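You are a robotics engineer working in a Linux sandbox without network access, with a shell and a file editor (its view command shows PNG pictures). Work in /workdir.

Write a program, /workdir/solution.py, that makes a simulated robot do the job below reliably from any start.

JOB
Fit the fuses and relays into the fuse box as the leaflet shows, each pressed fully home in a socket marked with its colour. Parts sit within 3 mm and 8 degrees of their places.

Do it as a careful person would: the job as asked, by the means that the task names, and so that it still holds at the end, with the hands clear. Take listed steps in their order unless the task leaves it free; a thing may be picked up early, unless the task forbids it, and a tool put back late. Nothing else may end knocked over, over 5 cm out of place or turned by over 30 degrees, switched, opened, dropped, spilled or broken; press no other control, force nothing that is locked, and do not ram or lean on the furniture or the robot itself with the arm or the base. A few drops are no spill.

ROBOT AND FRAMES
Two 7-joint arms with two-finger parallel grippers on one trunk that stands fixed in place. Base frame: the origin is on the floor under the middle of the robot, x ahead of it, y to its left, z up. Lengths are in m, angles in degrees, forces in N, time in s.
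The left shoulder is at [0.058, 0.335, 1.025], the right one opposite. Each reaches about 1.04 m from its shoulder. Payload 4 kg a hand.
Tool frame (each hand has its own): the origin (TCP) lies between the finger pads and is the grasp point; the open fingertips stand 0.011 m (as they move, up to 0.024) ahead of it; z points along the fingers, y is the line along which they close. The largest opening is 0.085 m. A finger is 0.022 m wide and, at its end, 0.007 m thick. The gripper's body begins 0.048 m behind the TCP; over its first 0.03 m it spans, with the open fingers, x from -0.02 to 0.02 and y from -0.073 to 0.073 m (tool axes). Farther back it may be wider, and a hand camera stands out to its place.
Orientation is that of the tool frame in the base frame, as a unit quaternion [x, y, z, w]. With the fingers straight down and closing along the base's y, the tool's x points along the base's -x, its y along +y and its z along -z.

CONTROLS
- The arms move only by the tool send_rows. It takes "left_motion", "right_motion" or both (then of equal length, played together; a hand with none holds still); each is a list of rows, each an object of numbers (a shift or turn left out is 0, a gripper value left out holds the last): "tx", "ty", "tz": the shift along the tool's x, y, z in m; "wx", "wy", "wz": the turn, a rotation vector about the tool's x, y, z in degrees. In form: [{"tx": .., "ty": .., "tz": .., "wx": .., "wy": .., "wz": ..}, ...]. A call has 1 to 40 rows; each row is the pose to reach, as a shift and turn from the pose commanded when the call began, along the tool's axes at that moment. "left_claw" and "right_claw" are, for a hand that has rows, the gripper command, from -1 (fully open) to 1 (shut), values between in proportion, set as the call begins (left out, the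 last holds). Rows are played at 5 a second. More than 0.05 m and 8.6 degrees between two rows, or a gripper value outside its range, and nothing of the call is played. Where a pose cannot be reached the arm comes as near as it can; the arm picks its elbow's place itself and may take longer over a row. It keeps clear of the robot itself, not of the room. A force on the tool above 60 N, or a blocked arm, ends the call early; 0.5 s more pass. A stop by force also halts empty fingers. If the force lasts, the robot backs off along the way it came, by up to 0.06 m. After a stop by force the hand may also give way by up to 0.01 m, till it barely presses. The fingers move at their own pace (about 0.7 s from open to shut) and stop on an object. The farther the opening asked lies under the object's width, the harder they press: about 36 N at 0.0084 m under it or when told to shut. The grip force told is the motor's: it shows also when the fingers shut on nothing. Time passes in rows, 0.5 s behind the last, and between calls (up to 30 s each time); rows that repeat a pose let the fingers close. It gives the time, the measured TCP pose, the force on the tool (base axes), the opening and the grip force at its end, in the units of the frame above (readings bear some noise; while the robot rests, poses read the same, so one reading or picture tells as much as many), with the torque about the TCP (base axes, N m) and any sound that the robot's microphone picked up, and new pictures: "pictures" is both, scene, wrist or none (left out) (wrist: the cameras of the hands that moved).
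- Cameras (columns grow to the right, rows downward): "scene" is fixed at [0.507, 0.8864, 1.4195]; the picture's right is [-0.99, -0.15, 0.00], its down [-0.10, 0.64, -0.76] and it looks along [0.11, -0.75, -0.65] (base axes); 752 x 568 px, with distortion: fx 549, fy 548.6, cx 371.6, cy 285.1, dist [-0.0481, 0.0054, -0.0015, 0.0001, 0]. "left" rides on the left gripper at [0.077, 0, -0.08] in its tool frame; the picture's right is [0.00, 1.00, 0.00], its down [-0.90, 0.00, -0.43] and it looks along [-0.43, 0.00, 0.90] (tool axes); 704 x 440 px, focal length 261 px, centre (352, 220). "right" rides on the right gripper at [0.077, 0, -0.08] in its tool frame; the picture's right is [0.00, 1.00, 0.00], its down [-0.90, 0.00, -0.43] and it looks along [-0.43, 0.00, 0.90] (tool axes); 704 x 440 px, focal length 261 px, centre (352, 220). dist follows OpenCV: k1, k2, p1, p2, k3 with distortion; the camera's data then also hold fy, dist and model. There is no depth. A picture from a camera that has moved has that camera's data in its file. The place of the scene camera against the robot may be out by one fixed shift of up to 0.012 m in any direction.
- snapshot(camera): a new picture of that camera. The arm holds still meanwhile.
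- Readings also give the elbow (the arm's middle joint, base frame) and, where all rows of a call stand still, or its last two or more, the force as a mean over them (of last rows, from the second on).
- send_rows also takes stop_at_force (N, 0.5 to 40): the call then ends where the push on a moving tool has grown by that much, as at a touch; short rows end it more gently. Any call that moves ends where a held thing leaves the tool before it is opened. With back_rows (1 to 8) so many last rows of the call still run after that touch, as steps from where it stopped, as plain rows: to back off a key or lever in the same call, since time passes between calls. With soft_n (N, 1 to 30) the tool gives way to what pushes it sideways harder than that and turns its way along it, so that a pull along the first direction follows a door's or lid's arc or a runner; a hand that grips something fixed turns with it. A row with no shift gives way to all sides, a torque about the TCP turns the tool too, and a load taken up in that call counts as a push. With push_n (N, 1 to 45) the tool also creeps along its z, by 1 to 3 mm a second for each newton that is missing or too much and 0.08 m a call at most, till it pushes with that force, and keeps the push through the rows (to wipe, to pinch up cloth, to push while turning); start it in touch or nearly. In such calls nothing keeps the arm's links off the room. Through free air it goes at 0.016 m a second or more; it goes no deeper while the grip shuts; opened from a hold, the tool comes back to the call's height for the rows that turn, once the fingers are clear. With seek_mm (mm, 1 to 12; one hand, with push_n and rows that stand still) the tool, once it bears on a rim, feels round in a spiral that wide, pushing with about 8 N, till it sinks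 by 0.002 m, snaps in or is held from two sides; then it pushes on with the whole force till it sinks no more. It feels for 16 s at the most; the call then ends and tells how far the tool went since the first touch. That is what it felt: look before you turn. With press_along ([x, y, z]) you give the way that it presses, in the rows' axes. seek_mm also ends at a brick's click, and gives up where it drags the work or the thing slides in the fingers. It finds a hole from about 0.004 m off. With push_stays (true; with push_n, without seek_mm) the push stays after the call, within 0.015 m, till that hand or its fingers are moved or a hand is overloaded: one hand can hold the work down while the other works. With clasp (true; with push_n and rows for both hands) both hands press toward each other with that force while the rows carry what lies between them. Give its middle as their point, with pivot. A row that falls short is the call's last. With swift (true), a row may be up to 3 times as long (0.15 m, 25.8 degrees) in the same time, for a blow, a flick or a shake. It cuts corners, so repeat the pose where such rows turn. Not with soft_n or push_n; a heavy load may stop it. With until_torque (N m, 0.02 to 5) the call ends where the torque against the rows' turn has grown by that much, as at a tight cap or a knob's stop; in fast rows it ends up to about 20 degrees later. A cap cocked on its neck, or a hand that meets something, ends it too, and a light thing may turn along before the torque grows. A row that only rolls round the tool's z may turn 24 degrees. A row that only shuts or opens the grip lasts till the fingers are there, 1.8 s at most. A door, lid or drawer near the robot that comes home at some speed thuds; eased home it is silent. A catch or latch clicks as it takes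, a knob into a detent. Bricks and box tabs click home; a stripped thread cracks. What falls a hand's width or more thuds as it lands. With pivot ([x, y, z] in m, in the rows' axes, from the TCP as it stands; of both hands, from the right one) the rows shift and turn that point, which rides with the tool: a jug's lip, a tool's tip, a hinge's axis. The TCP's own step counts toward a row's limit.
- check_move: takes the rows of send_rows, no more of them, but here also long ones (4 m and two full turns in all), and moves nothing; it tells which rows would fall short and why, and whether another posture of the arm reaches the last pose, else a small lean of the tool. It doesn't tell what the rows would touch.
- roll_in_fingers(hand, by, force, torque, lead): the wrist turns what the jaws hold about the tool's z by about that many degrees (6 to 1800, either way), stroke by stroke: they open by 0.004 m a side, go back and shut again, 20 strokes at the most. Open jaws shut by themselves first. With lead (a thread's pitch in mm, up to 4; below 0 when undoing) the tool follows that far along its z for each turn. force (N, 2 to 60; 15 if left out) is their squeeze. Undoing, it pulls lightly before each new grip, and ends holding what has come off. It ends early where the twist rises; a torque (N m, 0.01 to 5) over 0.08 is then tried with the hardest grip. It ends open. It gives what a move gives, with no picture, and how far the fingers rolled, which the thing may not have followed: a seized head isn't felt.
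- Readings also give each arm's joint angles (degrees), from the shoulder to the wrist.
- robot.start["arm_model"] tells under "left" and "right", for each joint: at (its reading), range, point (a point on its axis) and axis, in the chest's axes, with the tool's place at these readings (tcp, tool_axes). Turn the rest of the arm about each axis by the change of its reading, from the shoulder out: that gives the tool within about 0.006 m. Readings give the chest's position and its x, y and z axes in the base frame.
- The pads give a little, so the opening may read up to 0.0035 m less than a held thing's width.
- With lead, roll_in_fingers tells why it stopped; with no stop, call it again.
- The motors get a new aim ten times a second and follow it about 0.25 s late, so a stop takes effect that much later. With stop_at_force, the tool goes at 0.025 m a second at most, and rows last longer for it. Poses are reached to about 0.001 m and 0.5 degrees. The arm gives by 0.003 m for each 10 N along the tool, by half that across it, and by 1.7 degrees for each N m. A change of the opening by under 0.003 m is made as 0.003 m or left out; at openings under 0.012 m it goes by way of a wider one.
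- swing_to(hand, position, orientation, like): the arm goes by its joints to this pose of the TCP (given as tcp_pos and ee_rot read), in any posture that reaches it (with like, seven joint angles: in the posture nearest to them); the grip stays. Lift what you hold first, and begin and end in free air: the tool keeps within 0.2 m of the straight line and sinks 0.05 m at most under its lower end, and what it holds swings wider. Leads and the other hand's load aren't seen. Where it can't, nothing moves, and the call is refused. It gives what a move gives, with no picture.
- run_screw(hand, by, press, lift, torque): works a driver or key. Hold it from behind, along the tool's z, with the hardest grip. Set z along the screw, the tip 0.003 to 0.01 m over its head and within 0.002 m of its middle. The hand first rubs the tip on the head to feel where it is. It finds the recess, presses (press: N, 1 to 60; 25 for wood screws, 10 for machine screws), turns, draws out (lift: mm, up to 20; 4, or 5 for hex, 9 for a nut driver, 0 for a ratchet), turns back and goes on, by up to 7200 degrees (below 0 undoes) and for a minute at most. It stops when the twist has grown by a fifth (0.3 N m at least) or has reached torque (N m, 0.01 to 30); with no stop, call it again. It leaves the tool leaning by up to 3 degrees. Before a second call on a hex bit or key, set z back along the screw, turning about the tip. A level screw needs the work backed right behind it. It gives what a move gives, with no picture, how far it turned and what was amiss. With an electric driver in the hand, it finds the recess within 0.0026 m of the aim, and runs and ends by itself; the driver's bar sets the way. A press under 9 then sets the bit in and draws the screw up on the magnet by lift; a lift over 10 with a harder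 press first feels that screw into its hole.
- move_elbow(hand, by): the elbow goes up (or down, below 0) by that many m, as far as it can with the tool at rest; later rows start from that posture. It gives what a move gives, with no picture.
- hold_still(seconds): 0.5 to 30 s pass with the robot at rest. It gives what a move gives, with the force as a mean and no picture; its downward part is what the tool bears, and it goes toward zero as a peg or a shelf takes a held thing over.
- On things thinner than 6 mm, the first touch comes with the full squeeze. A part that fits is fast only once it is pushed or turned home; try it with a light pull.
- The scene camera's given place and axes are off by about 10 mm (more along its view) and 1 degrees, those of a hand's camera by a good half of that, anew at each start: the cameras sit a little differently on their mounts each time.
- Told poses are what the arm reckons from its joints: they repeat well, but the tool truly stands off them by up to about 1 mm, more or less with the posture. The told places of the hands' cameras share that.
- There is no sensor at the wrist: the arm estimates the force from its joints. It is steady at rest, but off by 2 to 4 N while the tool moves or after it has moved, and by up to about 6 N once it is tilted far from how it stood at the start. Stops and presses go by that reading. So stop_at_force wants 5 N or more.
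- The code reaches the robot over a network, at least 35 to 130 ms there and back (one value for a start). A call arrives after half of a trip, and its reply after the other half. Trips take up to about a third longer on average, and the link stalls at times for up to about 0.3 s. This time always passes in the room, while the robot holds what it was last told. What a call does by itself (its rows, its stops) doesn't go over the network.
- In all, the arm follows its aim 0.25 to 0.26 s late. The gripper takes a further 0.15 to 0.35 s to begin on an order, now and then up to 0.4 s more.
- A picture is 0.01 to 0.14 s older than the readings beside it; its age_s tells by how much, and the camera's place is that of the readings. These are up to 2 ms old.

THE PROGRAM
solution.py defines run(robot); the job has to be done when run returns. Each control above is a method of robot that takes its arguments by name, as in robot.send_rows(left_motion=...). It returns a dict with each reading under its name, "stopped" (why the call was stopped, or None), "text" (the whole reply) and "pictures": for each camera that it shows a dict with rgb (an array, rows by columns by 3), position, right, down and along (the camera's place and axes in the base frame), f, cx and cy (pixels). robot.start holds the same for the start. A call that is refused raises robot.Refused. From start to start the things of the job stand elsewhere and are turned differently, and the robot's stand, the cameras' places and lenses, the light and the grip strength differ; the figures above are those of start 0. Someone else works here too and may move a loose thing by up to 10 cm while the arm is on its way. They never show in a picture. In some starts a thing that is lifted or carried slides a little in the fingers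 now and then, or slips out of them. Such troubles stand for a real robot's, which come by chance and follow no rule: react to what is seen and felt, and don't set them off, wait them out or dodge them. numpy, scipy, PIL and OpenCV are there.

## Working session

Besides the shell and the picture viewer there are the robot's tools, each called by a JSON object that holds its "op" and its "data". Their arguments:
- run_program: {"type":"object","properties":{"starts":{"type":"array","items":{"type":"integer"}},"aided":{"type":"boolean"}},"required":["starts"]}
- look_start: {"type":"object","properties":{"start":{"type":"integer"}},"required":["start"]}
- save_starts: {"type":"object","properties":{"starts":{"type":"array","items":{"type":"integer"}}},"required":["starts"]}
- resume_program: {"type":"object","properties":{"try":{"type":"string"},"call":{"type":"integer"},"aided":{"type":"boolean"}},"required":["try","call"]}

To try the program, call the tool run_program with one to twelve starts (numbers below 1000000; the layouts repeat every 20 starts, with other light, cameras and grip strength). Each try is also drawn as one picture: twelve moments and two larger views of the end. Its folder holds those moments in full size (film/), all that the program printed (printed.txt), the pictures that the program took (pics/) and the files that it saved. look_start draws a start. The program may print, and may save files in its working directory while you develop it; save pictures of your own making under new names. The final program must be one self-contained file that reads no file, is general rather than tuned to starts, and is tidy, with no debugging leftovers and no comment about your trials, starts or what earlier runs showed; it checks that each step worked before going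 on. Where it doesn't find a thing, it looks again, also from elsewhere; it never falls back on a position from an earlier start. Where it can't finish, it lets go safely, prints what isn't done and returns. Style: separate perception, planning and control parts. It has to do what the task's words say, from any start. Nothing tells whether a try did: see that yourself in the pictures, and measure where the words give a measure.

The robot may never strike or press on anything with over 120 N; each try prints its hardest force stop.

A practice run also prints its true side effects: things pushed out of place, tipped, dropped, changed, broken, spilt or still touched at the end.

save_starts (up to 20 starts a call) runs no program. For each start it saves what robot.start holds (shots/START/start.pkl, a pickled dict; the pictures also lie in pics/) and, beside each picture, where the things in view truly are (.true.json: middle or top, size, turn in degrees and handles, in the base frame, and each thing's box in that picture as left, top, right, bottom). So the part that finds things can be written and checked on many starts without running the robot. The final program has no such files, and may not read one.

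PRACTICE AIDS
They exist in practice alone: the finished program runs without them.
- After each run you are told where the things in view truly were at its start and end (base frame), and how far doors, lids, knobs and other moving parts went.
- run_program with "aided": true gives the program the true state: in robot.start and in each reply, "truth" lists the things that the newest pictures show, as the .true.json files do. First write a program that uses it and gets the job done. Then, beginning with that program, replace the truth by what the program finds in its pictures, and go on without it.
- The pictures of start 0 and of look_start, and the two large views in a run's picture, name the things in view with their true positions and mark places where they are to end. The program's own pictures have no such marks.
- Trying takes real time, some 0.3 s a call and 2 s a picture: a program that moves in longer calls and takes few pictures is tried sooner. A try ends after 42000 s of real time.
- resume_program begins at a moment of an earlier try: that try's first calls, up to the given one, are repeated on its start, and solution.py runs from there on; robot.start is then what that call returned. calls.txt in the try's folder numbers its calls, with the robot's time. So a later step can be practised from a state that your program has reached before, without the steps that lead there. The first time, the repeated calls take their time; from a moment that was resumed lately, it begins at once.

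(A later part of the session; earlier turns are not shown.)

```bash
cd /workdir; ls -R runs/002_start0 | head -80; cat runs/002_start0/calls.txt | cut -c1-200 | head -40; grep -A1 STOP runs/002_start0/printed.txt | head; grep -i reach runs/002_start0/printed.txt
```

```text
runs/002_start0:
calls.txt
film
film.png
log.pkl
pics
printed.txt
solution.py

runs/002_start0/film:
00_0s.png
01_6s.png
02_6s.png
03_11s.png
04_17s.png
05_17s.png
06_22s.png
07_22s.png
08_27s.png
09_33s.png
10_33s.png
11_36s.png

runs/002_start0/pics:
000_left.json
000_left.png
000_right.json
000_right.png
000_scene.json
000_scene.png
004_left.json
004_left.png
006_left.json
006_left.png
008_left.json
008_left.png
010_left.json
010_left.png
013_left.json
013_left.png
015_left.json
015_left.png
017_left.json
017_left.png
020_left.json
020_left.png
022_left.json
022_left.png
025_left.json
025_left.png
029_right.json
029_right.png
031_right.json
031_right.png
033_right.json
033_right.png
036_right.json
036_right.png
038_right.json
038_right.png
1 1.6 s send_rows
2 5.7 s send_rows
3 5.8 s snapshot
4 6.7 s send_rows
5 6.8 s snapshot
6 7.7 s send_rows
7 7.8 s snapshot
8 8.7 s send_rows
9 8.8 s snapshot
10 11.3 s send_rows
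11 11.6 s snapshot
12 13.9 s send_rows
13 14.0 s snapshot
14 15.8 s send_rows
15 15.9 s snapshot
16 16.9 s send_rows
17 17.1 s snapshot
18 18.7 s send_rows
19 18.8 s snapshot
20 22.1 s send_rows
21 22.2 s snapshot
22 24.4 s send_rows
23 27.2 s send_rows
24 27.3 s snapshot
25 29.1 s send_rows
26 29.3 s snapshot
27 30.1 s send_rows
28 30.3 s snapshot
29 32.9 s send_rows
30 33.0 s snapshot
31 35.5 s send_rows
32 35.6 s snapshot
STOP None [0.6157 0.1186 1.0136] [0.71516361 0.02       0.97467897]
clock: 5.7
--
STOP None [0.6197 0.1138 1.0037] [0.71516361 0.02       0.85467897]
clock: 6.7
--
STOP None [0.6229 0.1115 0.9932] [0.71516361 0.07       0.82467897]
clock: 7.7
--
STOP None [0.625  0.105  0.9842] [ 0.71516361 -0.04        0.82467897]
left hand out of reach, approached as far as the arm can: row 6 (row 6: joint 6 at its end (1 is at the shoulder); short by 0.03 m and 2.0 degrees)
left hand out of reach, approached as far as the arm can: row 1 (row 1: joint 6 at its end (1 is at the shoulder); short by 0.024 m and 2.0 degrees)
left hand out of reach, approached as far as the arm can: row 1 (row 1: joint 6 at its end (1 is at the shoulder); short by 0.023 m and 1.0 degrees)
left hand out of reach, approached as far as the arm can: row 1 (row 1: joint 6 at its end (1 is at the shoulder); short by 0.024 m and 1.0 degrees)
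left hand out of reach, approached as far as the arm can: row 4 (row 4: joint 4 at its end (1 is at the shoulder); short by 0.012 m and 0.0 degrees)
left hand out of reach, approached as far as the arm can: row 1 (row 1: joint 4 at its end (1 is at the shoulder); short by 0.023 m and 0.0 degrees)
left hand out of reach, approached as far as the arm can: row 1 (row 1: joint 4 at its end (1 is at the shoulder); short by 0.01 m and 3.0 degrees)
```

```bash
cd /workdir; cat > dev/mont.py <<'EOF'
import sys,cv2,numpy as np
out=sys.argv[1]; cols=int(sys.argv[2]); sc=float(sys.argv[3]); ims=[]
for f in sys.argv[4:]:
    crop=None
    if '@' in f: f,c=f.split('@'); crop=list(map(int,c.split(',')))
    im=cv2.imread(f)
    if crop: im=im[crop[1]:crop[3],crop[0]:crop[2]]
    im=cv2.resize(im,None,fx=sc,fy=sc,interpolation=cv2.INTER_CUBIC if sc>=1 else cv2.INTER_AREA)
    cv2.putText(im,f.split('/')[-1][:-4],(3,14),0,0.45,(0,255,255),1); ims.append(im)
h=max(i.shape[0] for i in ims); w=max(i.shape[1] for i in ims)
ims=[cv2.copyMakeBorder(i,0,h-i.shape[0],0,w-i.shape[1],0) for i in ims]
while len(ims)%cols: ims.append(np.zeros_like(ims[0]))
cv2.imwrite(out,np.vstack([np.hstack(ims[i:i+cols]) for i in range(0,len(ims),cols)]))
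EOF
P=runs/002_start0/pics; python3 dev/mont.py /tmp/a.png 2 1 $P/013_left.png $P/017_left.png $P/020_left.png $P/025_left.png $P/036_right.png $P/038_right.png
```

```text
(no output)
```

View /tmp/a.png

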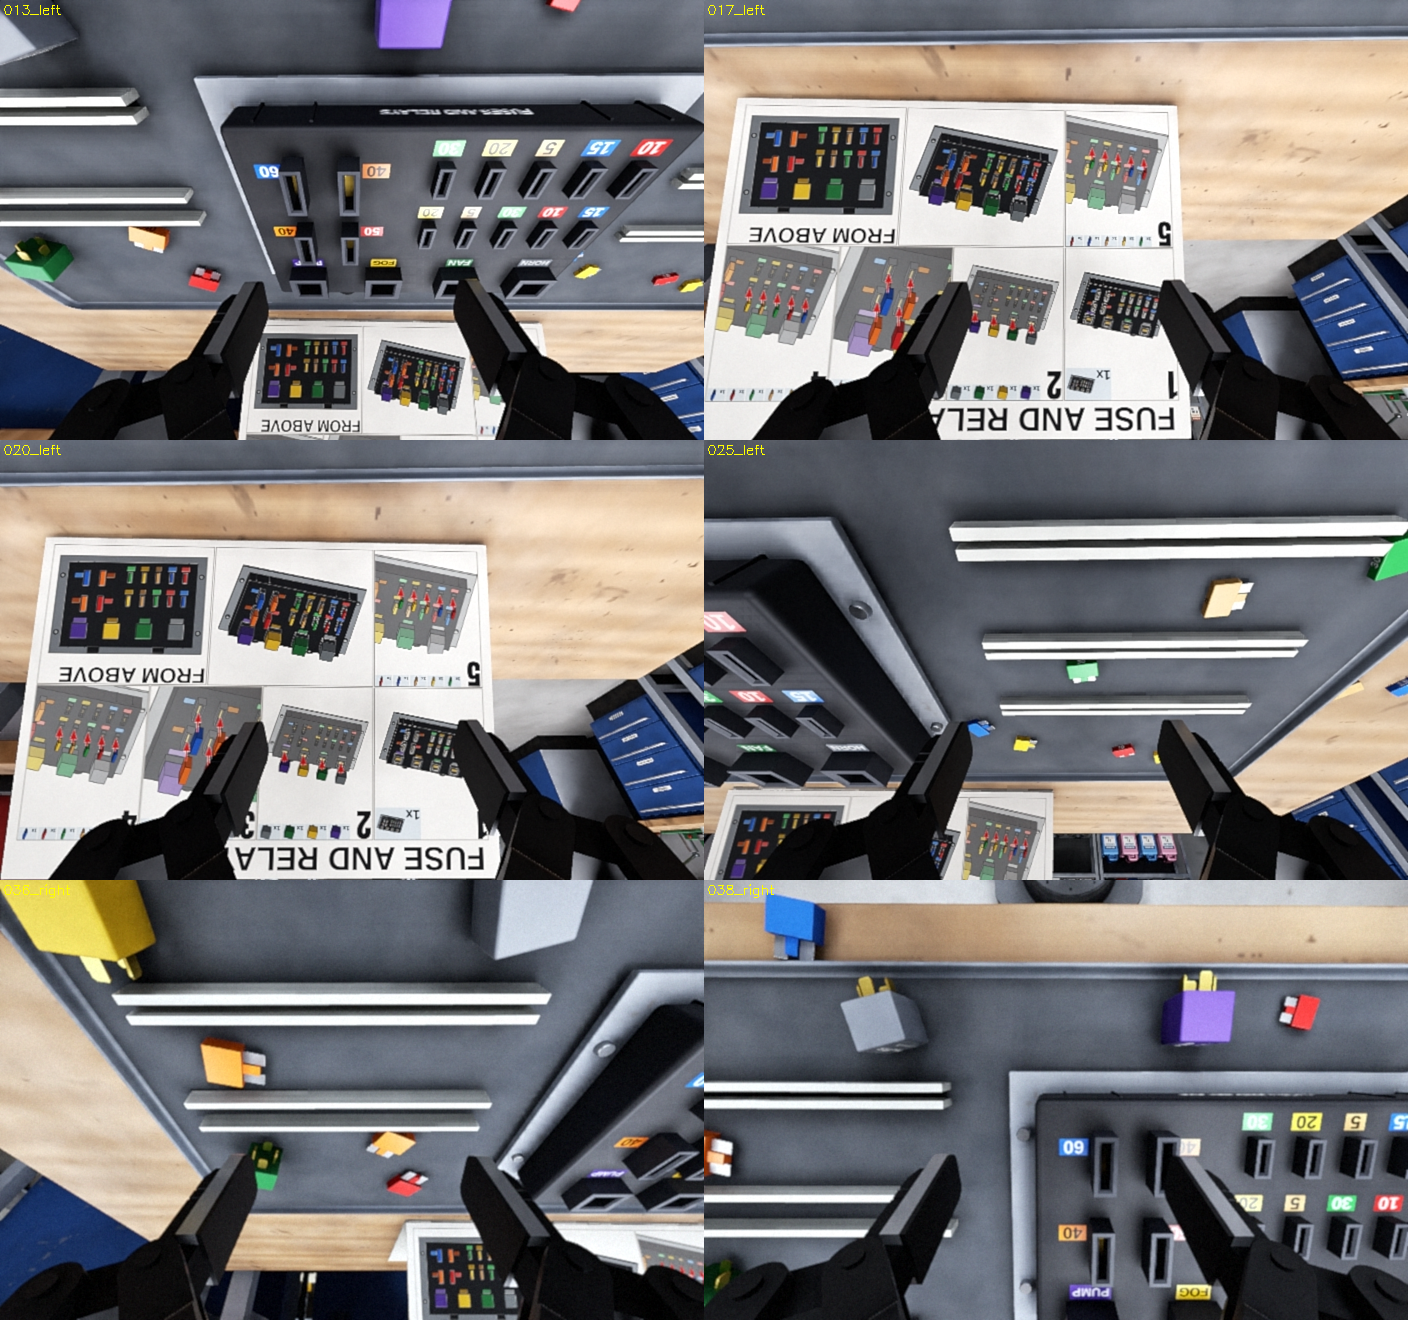

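```bash
cd /workdir; P=runs/002_start0/pics; python3 - <<'EOF'
import cv2,numpy as np
P='runs/002_start0/pics/'
a=cv2.imread(P+'017_left.png')[90:440,0:490]; a=cv2.rotate(a,cv2.ROTATE_180); a=cv2.resize(a,None,fx=3,fy=3,interpolation=cv2.INTER_CUBIC)
cv2.imwrite('/tmp/a.png',a)
b=cv2.imread(P+'038_right.png')[70:440,300:704]; b=(255*(b/255.)**0.6).astype(np.uint8); b=cv2.resize(b,None,fx=3,fy=3,interpolation=cv2.INTER_CUBIC)
cv2.imwrite('/tmp/b.png',b)
EOF
python3 -c "
import pickle
l=pickle.load(open('runs/002_start0/log.pkl','rb'))
for r in l[-2:]: print(r['truth'])
"
```

```text
[{'name': 'ten amp fuse', 'centre': [0.557, 0.112, 0.748], 'size': [0.005, 0.019, 0.019], 'yaw': -102.0, 'tilt': 90, 'foot_top_z': [0.745, 0.75]}, {'name': 'fifteen amp fuse', 'centre': [0.713, 0.551, 0.743], 'size': [0.005, 0.019, 0.019], 'yaw': 63.0, 'tilt': 90, 'foot_top_z': [0.74, 0.745]}, {'name': 'five amp fuse', 'centre': [0.714, 0.503, 0.743], 'size': [0.005, 0.019, 0.019], 'yaw': -132.0, 'tilt': 90, 'foot_top_z': [0.74, 0.745]}, {'name': 'twenty amp fuse', 'centre': [0.815, 0.402, 0.748], 'size': [0.005, 0.019, 0.019], 'yaw': 110.0, 'tilt': 90, 'foot_top_z': [0.745, 0.75]}, {'name': 'thirty amp fuse', 'centre': [0.689, 0.314, 0.748], 'size': [0.005, 0.019, 0.019], 'yaw': 10.0, 'tilt': 90, 'foot_top_z': [0.745, 0.75]}, {'name': 'fifteen amp fuse', 'centre': [0.758, 0.232, 0.748], 'size': [0.005, 0.019, 0.019], 'yaw': 116.0, 'tilt': 90, 'foot_top_z': [0.745, 0.75]}, {'name': 'ten amp fuse', 'centre': [0.805, 0.36, 0.748], 'size': [0.005, 0.019, 0.019], 'yaw': 27.0, 'tilt': 90, 'foot_top_z': [0.745, 0.75]}, {'name': 'thirty amp fuse', 'centre': [0.613, 0.45, 0.748], 'size': [0.005, 0.019, 0.019], 'yaw': 115.0, 'tilt': 90, 'foot_top_z': [0.745, 0.75]}, {'name': 'five amp fuse', 'centre':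 [0.635, 0.382, 0.748], 'size': [0.005, 0.019, 0.019], 'yaw': 97.0, 'tilt': 90, 'foot_top_z': [0.745, 0.75]}, {'name': 'twenty amp fuse', 'centre': [0.788, 0.266, 0.748], 'size': [0.005, 0.019, 0.019], 'yaw': 76.0, 'tilt': 90, 'foot_top_z': [0.745, 0.75]}, {'name': 'large forty amp fuse', 'centre': [0.732, -0.172, 0.749], 'size': [0.009, 0.028, 0.034], 'yaw': -31.0, 'tilt': 90, 'foot_top_z': [0.745, 0.754]}, {'name': 'large sixty amp fuse', 'centre': [0.51, -0.2, 0.744], 'size': [0.009, 0.028, 0.034], 'yaw': -11.0, 'tilt': 90, 'foot_top_z': [0.74, 0.749]}, {'name': 'large fifty amp fuse', 'centre': [0.798, -0.147, 0.749], 'size': [0.009, 0.028, 0.034], 'yaw': 149.0, 'tilt': 90, 'foot_top_z': [0.745, 0.754]}, {'name': 'large forty amp fuse', 'centre': [0.65, -0.275, 0.749], 'size': [0.009, 0.028, 0.034], 'yaw': 77.0, 'tilt': 90, 'foot_top_z': [0.745, 0.754]}, {'name': 'horn relay', 'centre': [0.562, -0.14, 0.759], 'size': [0.028, 0.028, 0.038], 'yaw': -167.0, 'tilt': 90, 'foot_top_z': [0.745, 0.773]}, {'name': 'fan relay', 'centre': [0.746, -0.279, 0.759], 'size': [0.028, 0.028, 0.038], 'yaw': 166.0, 'tilt': 90, 'foot_top_z': [0.745, 0.773]}]
[{'name': 'ten amp fuse', 'centre': [0.557, 0.112, 0.748], 'size': [0.005, 0.019, 0.019], 'yaw': -102.0, 'tilt': 90, 'foot_top_z': [0.745, 0.75]}, {'name': 'fifteen amp fuse', 'centre': [0.713, 0.551, 0.743], 'size': [0.005, 0.019, 0.019], 'yaw': 63.0, 'tilt': 90, 'foot_top_z': [0.74, 0.745]}, {'name': 'five amp fuse', 'centre': [0.714, 0.503, 0.743], 'size': [0.005, 0.019, 0.019], 'yaw': -132.0, 'tilt': 90, 'foot_top_z': [0.74, 0.745]}, {'name': 'twenty amp fuse', 'centre': [0.815, 0.402, 0.748], 'size': [0.005, 0.019, 0.019], 'yaw': 110.0, 'tilt': 90, 'foot_top_z': [0.745, 0.75]}, {'name': 'thirty amp fuse', 'centre': [0.689, 0.314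, 0.748], 'size': [0.005, 0.019, 0.019], 'yaw': 10.0, 'tilt': 90, 'foot_top_z': [0.745, 0.75]}, {'name': 'fifteen amp fuse', 'centre': [0.758, 0.232, 0.748], 'size': [0.005, 0.019, 0.019], 'yaw': 116.0, 'tilt': 90, 'foot_top_z': [0.745, 0.75]}, {'name': 'ten amp fuse', 'centre': [0.805, 0.36, 0.748], 'size': [0.005, 0.019, 0.019], 'yaw': 27.0, 'tilt': 90, 'foot_top_z': [0.745, 0.75]}, {'name': 'thirty amp fuse', 'centre': [0.613, 0.45, 0.748], 'size': [0.005, 0.019, 0.019], 'yaw': 115.0, 'tilt': 90, 'foot_top_z': [0.745, 0.75]}, {'name': 'five amp fuse', 'centre': [0.635, 0.382, 0.748], 'size': [0.005, 0.019, 0.019], 'yaw': 97.0, 'tilt': 90, 'foot_top_z': [0.745, 0.75]}, {'name': 'twenty amp fuse', 'centre': [0.788, 0.266, 0.748], 'size': [0.005, 0.019, 0.019], 'yaw': 76.0, 'tilt': 90, 'foot_top_z': [0.745, 0.75]}, {'name': 'large forty amp fuse', 'centre': [0.732, -0.172, 0.749], 'size': [0.009, 0.028, 0.034], 'yaw': -31.0, 'tilt': 90, 'foot_top_z': [0.745, 0.754]}, {'name': 'large sixty amp fuse', 'centre': [0.51, -0.2, 0.744], 'size': [0.009, 0.028, 0.034], 'yaw': -11.0, 'tilt': 90, 'foot_top_z': [0.74, 0.749]}, {'name': 'large fifty amp fuse', 'centre': [0.798, -0.147, 0.749], 'size': [0.009, 0.028, 0.034], 'yaw': 149.0, 'tilt': 90, 'foot_top_z': [0.745, 0.754]}, {'name': 'large forty amp fuse', 'centre': [0.65, -0.275, 0.749], 'size': [0.009, 0.028, 0.034], 'yaw': 77.0, 'tilt': 90, 'foot_top_z': [0.745, 0.754]}, {'name': 'horn relay', 'centre': [0.562, -0.14, 0.759], 'size': [0.028, 0.028, 0.038], 'yaw': -167.0, 'tilt': 90, 'foot_top_z': [0.745, 0.773]}, {'name': 'fan relay', 'centre': [0.746, -0.279, 0.759], 'size': [0.028, 0.028, 0.038], 'yaw': 166.0, 'tilt': 90, 'foot_top_z': [0.745, 0.773]}]
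```

View /tmp/a.png

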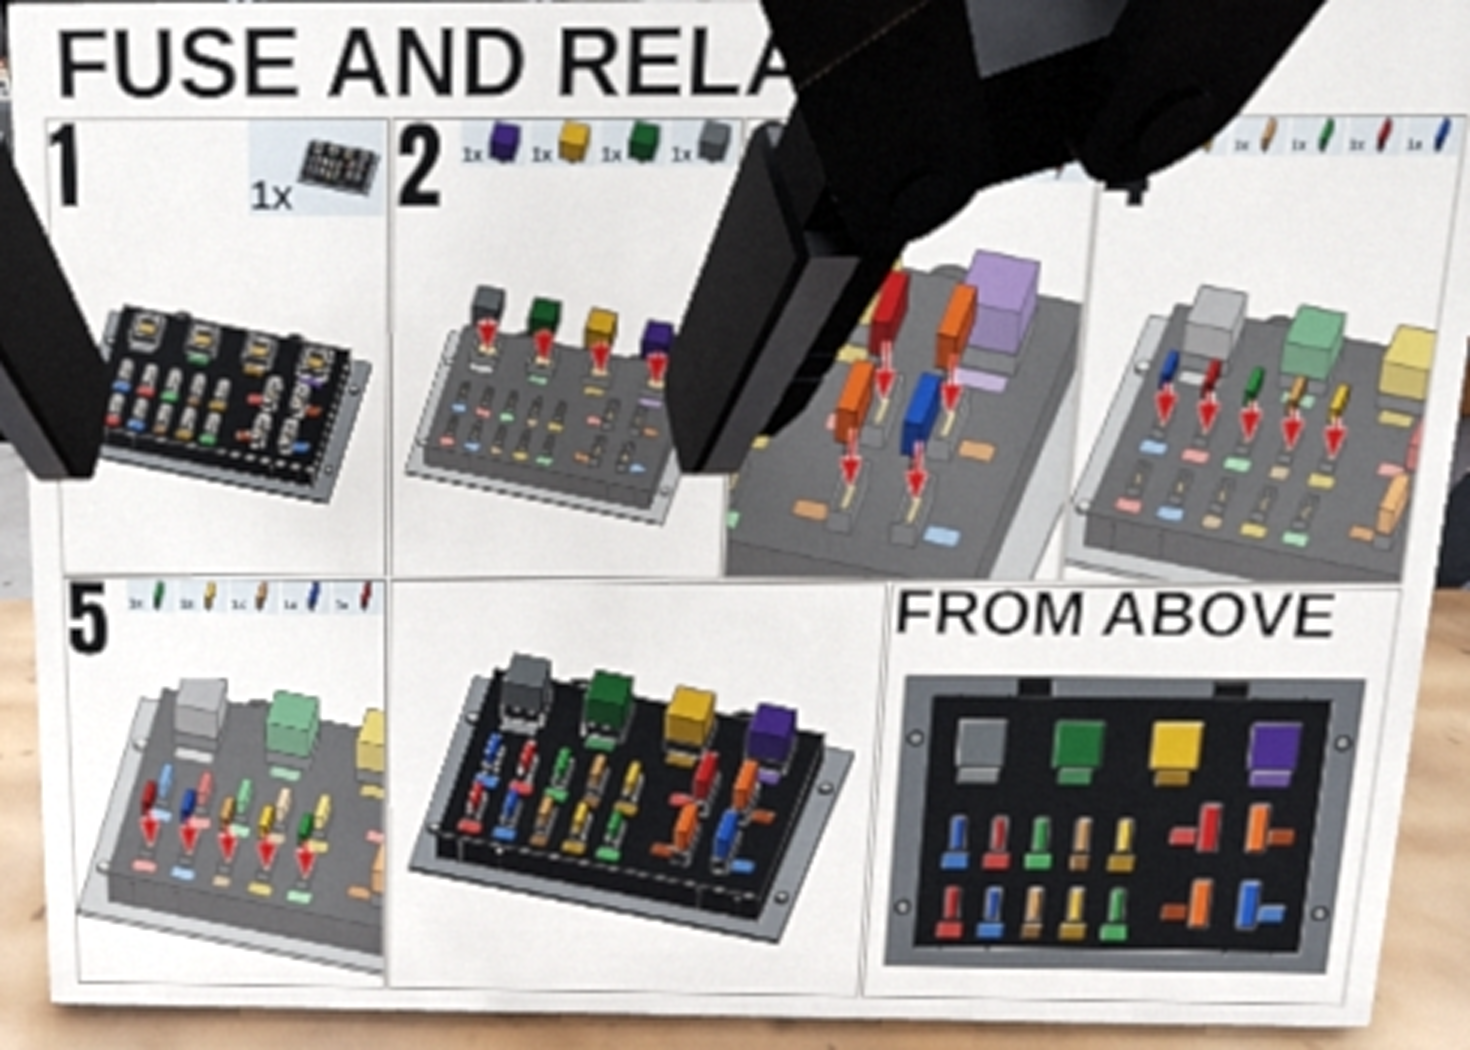

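View /tmp/b.png

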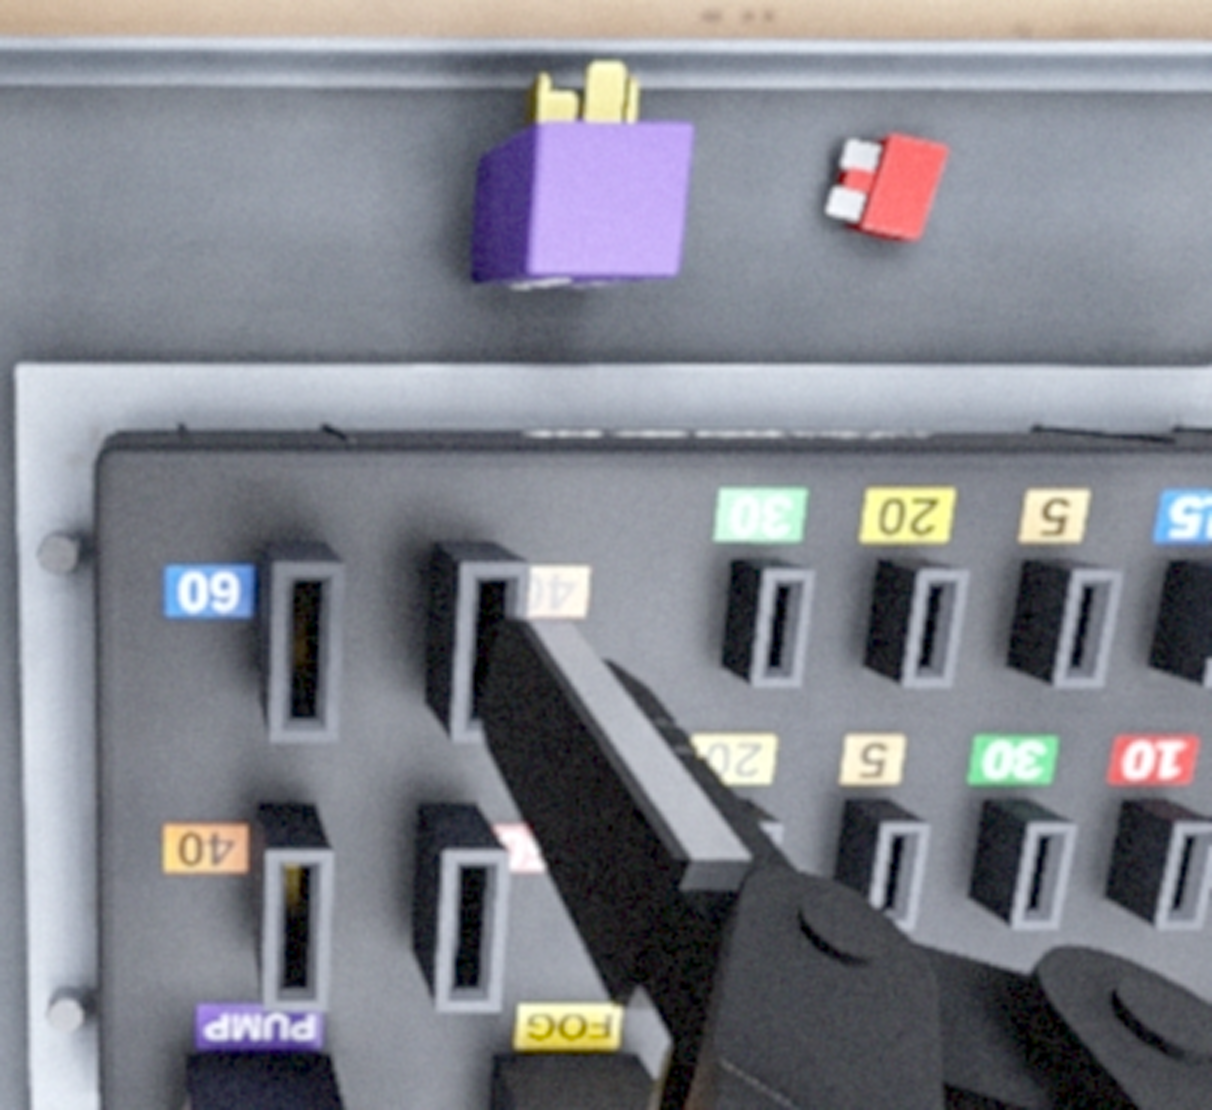

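```bash
cd /workdir; python3 - <<'EOF'
import json,pickle,cv2,numpy as np
ims=[]
for i in range(20):
    T=json.load(open(f'shots/{i}/pics/000_scene.true.json'))['things']
    s=pickle.load(open(f'shots/{i}/start.pkl','rb'))
    P=np.array([t['centre'] for t in T])
    print(i,len(T),'x',P[:,0].min(),P[:,0].max(),'y',P[:,1].min(),P[:,1].max(),'z',min(t['foot_top_z'][0] for t in T),[(t['name'][:11],t.get('tilt'),t['foot_top_z']) for t in T if t.get('tilt')!=90 or t['foot_top_z'][0]>0.7455], s['chest position'][2], round(s['left']['f']) if 'left' in s else '', s['scene']['position'].round(2))
    c=s['scene']
    xs=np.arange(0.98,0.44,-0.002); ys=np.arange(0.62,-0.56,-0.002)
    X,Y=np.meshgrid(xs,ys,indexing='ij'); W=np.stack([X,Y,np.full_like(X,0.75)],-1)-c['position']
    R=np.array([c['right'],c['down'],c['along']]); Q=W.reshape(-1,3)@R.T
    uv,_=cv2.projectPoints(Q,np.zeros(3),np.zeros(3),np.array([[c['f'],0,c['cx']],[0,c['fy'],c['cy']],[0,0,1]]),np.array(c['dist']))
    uv=uv.reshape(X.shape+(2,)).astype(np.float32)
    rgb=cv2.imread(f'shots/{i}/pics/000_scene.png')
    im=cv2.remap(rgb,uv[...,0],uv[...,1],cv2.INTER_LINEAR); cv2.putText(im,str(i),(5,20),0,0.7,(0,0,255),2); ims.append(im)
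ims.append(ims[0]*0)
cv2.imwrite('/tmp/a.png',np.vstack([np.hstack(ims[i:i+3]) for i in range(0,21,3)]))
print(s.keys())
EOF
```

```text
Traceback (most recent call last):
  File "<stdin>", line 7, in <module>
KeyError: 'scene'
```

View /tmp/a.png

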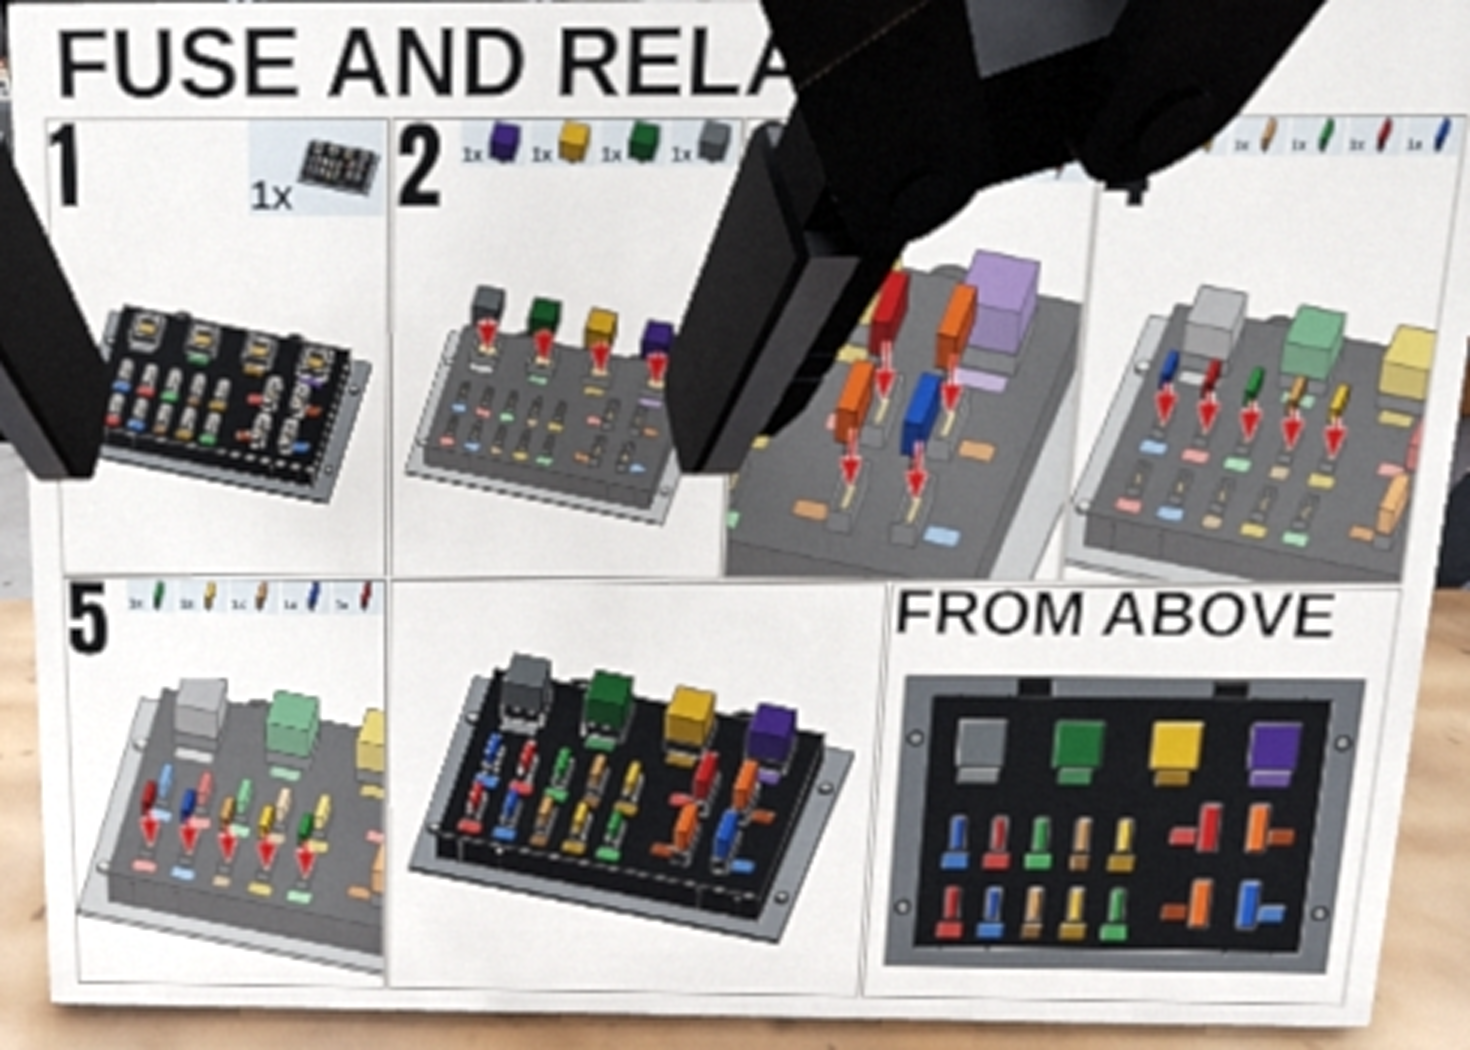

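```bash
cd /workdir; python3 - <<'EOF'
import json,pickle,cv2,numpy as np
ims=[]
for i in range(20):
    T=json.load(open(f'shots/{i}/pics/000_scene.true.json'))['things']
    s=pickle.load(open(f'shots/{i}/start.pkl','rb'))
    pc=s.get('pictures')
    P=np.array([t['centre'] for t in T])
    print(i,len(T),'x',P[:,0].min(),P[:,0].max(),'y',P[:,1].min(),P[:,1].max(),'z',min(t['foot_top_z'][0] for t in T),[(t['name'][:11],t.get('tilt'),t['foot_top_z']) for t in T if t.get('tilt')!=90 or t['foot_top_z'][0]>0.7455], s['chest position'][2], round(pc['left']['f']), pc['scene']['position'].round(2))
    c=pc['scene']
    xs=np.arange(0.98,0.44,-0.002); ys=np.arange(0.62,-0.56,-0.002)
    X,Y=np.meshgrid(xs,ys,indexing='ij'); W=np.stack([X,Y,np.full_like(X,0.75)],-1)-c['position']
    R=np.array([c['right'],c['down'],c['along']]); Q=W.reshape(-1,3)@R.T
    uv,_=cv2.projectPoints(Q,np.zeros(3),np.zeros(3),np.array([[c['f'],0,c['cx']],[0,c['fy'],c['cy']],[0,0,1]]),np.array(c['dist']))
    uv=uv.reshape(X.shape+(2,)).astype(np.float32)
    rgb=cv2.imread(f'shots/{i}/pics/000_scene.png')
    im=cv2.remap(rgb,uv[...,0],uv[...,1],cv2.INTER_LINEAR); cv2.putText(im,str(i),(5,20),0,0.7,(0,0,255),2); ims.append(im)
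ims.append(ims[0]*0)
cv2.imwrite('/tmp/c.png',np.vstack([np.hstack(ims[i:i+3]) for i in range(0,21,3)]))
EOF
```

```text
0 16 x 0.51 0.815 y -0.279 0.551 z 0.74 [] 1.0247 261 [0.51 0.89 1.42]
1 16 x 0.526 0.793 y -0.42 0.343 z 0.74 [('large forty', 133, [0.74, 0.77])] 1.0247 261 [ 0.49 -0.07  1.81]
2 16 x 0.513 0.809 y -0.374 0.419 z 0.74 [] 1.0247 261 [0.18 0.71 1.28]
3 16 x 0.511 0.821 y -0.429 0.406 z 0.74 [('horn relay', 93, [0.74, 0.77])] 1.0247 261 [0.37 0.7  1.74]
4 16 x 0.545 0.798 y -0.405 0.372 z 0.745 [] 1.0248 261 [0.2  0.67 1.68]
5 16 x 0.539 0.822 y -0.336 0.494 z 0.74 [('large forty', 0, [0.745, 0.779])] 1.0249 261 [0.54 0.85 1.44]
6 16 x 0.516 0.796 y -0.333 0.471 z 0.74 [('horn relay', 95, [0.745, 0.776])] 1.025 261 [0.04 1.01 1.53]
7 16 x 0.551 0.813 y -0.464 0.35 z 0.74 [('fan relay', 105, [0.74, 0.777])] 1.0248 261 [0.32 0.78 1.18]
8 16 x 0.556 0.824 y -0.135 0.571 z 0.745 [] 1.0248 261 [0.15 1.11 1.62]
9 16 x 0.504 0.81 y -0.277 0.48 z 0.74 [] 1.0248 261 [0.51 1.21 1.59]
10 16 x 0.547 0.817 y -0.296 0.476 z 0.745 [('horn relay', 0, [0.747, 0.785])] 1.0248 261 [0.47 0.65 1.61]
11 16 x 0.565 0.821 y -0.254 0.583 z 0.74 [] 1.0248 261 [0.08 1.11 1.52]
12 16 x 0.519 0.822 y -0.278 0.589 z 0.74 [('large forty', 0, [0.745, 0.779])] 1.0248 261 [0.33 1.19 1.64]
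13 16 x 0.504 0.821 y -0.606 0.276 z 0.74 [] 1.0248 261 [0.45 0.01 1.82]
14 16 x 0.513 0.779 y -0.432 0.422 z 0.74 [] 1.0248 261 [0.18 1.03 1.55]
15 16 x 0.511 0.79 y -0.274 0.552 z 0.74 [] 1.0246 261 [0.06 0.66 1.42]
16 16 x 0.545 0.802 y -0.374 0.436 z 0.74 [('horn relay', 96, [0.745, 0.777])] 1.0247 261 [0.51 0.73 1.49]
17 16 x 0.537 0.808 y -0.383 0.38 z 0.74 [] 1.0247 261 [0.16 0.62 1.36]
18 16 x 0.511 0.824 y -0.317 0.467 z 0.74 [('large sixty', 0, [0.745, 0.779]), ('fan relay', 95, [0.745, 0.776])] 1.0247 261 [0.39 0.89 1.27]
19 16 x 0.508 0.82 y -0.455 0.373 z 0.74 [('horn relay', 3, [0.744, 0.784])] 1.0248 261 [0.6  0.63 1.52]
```

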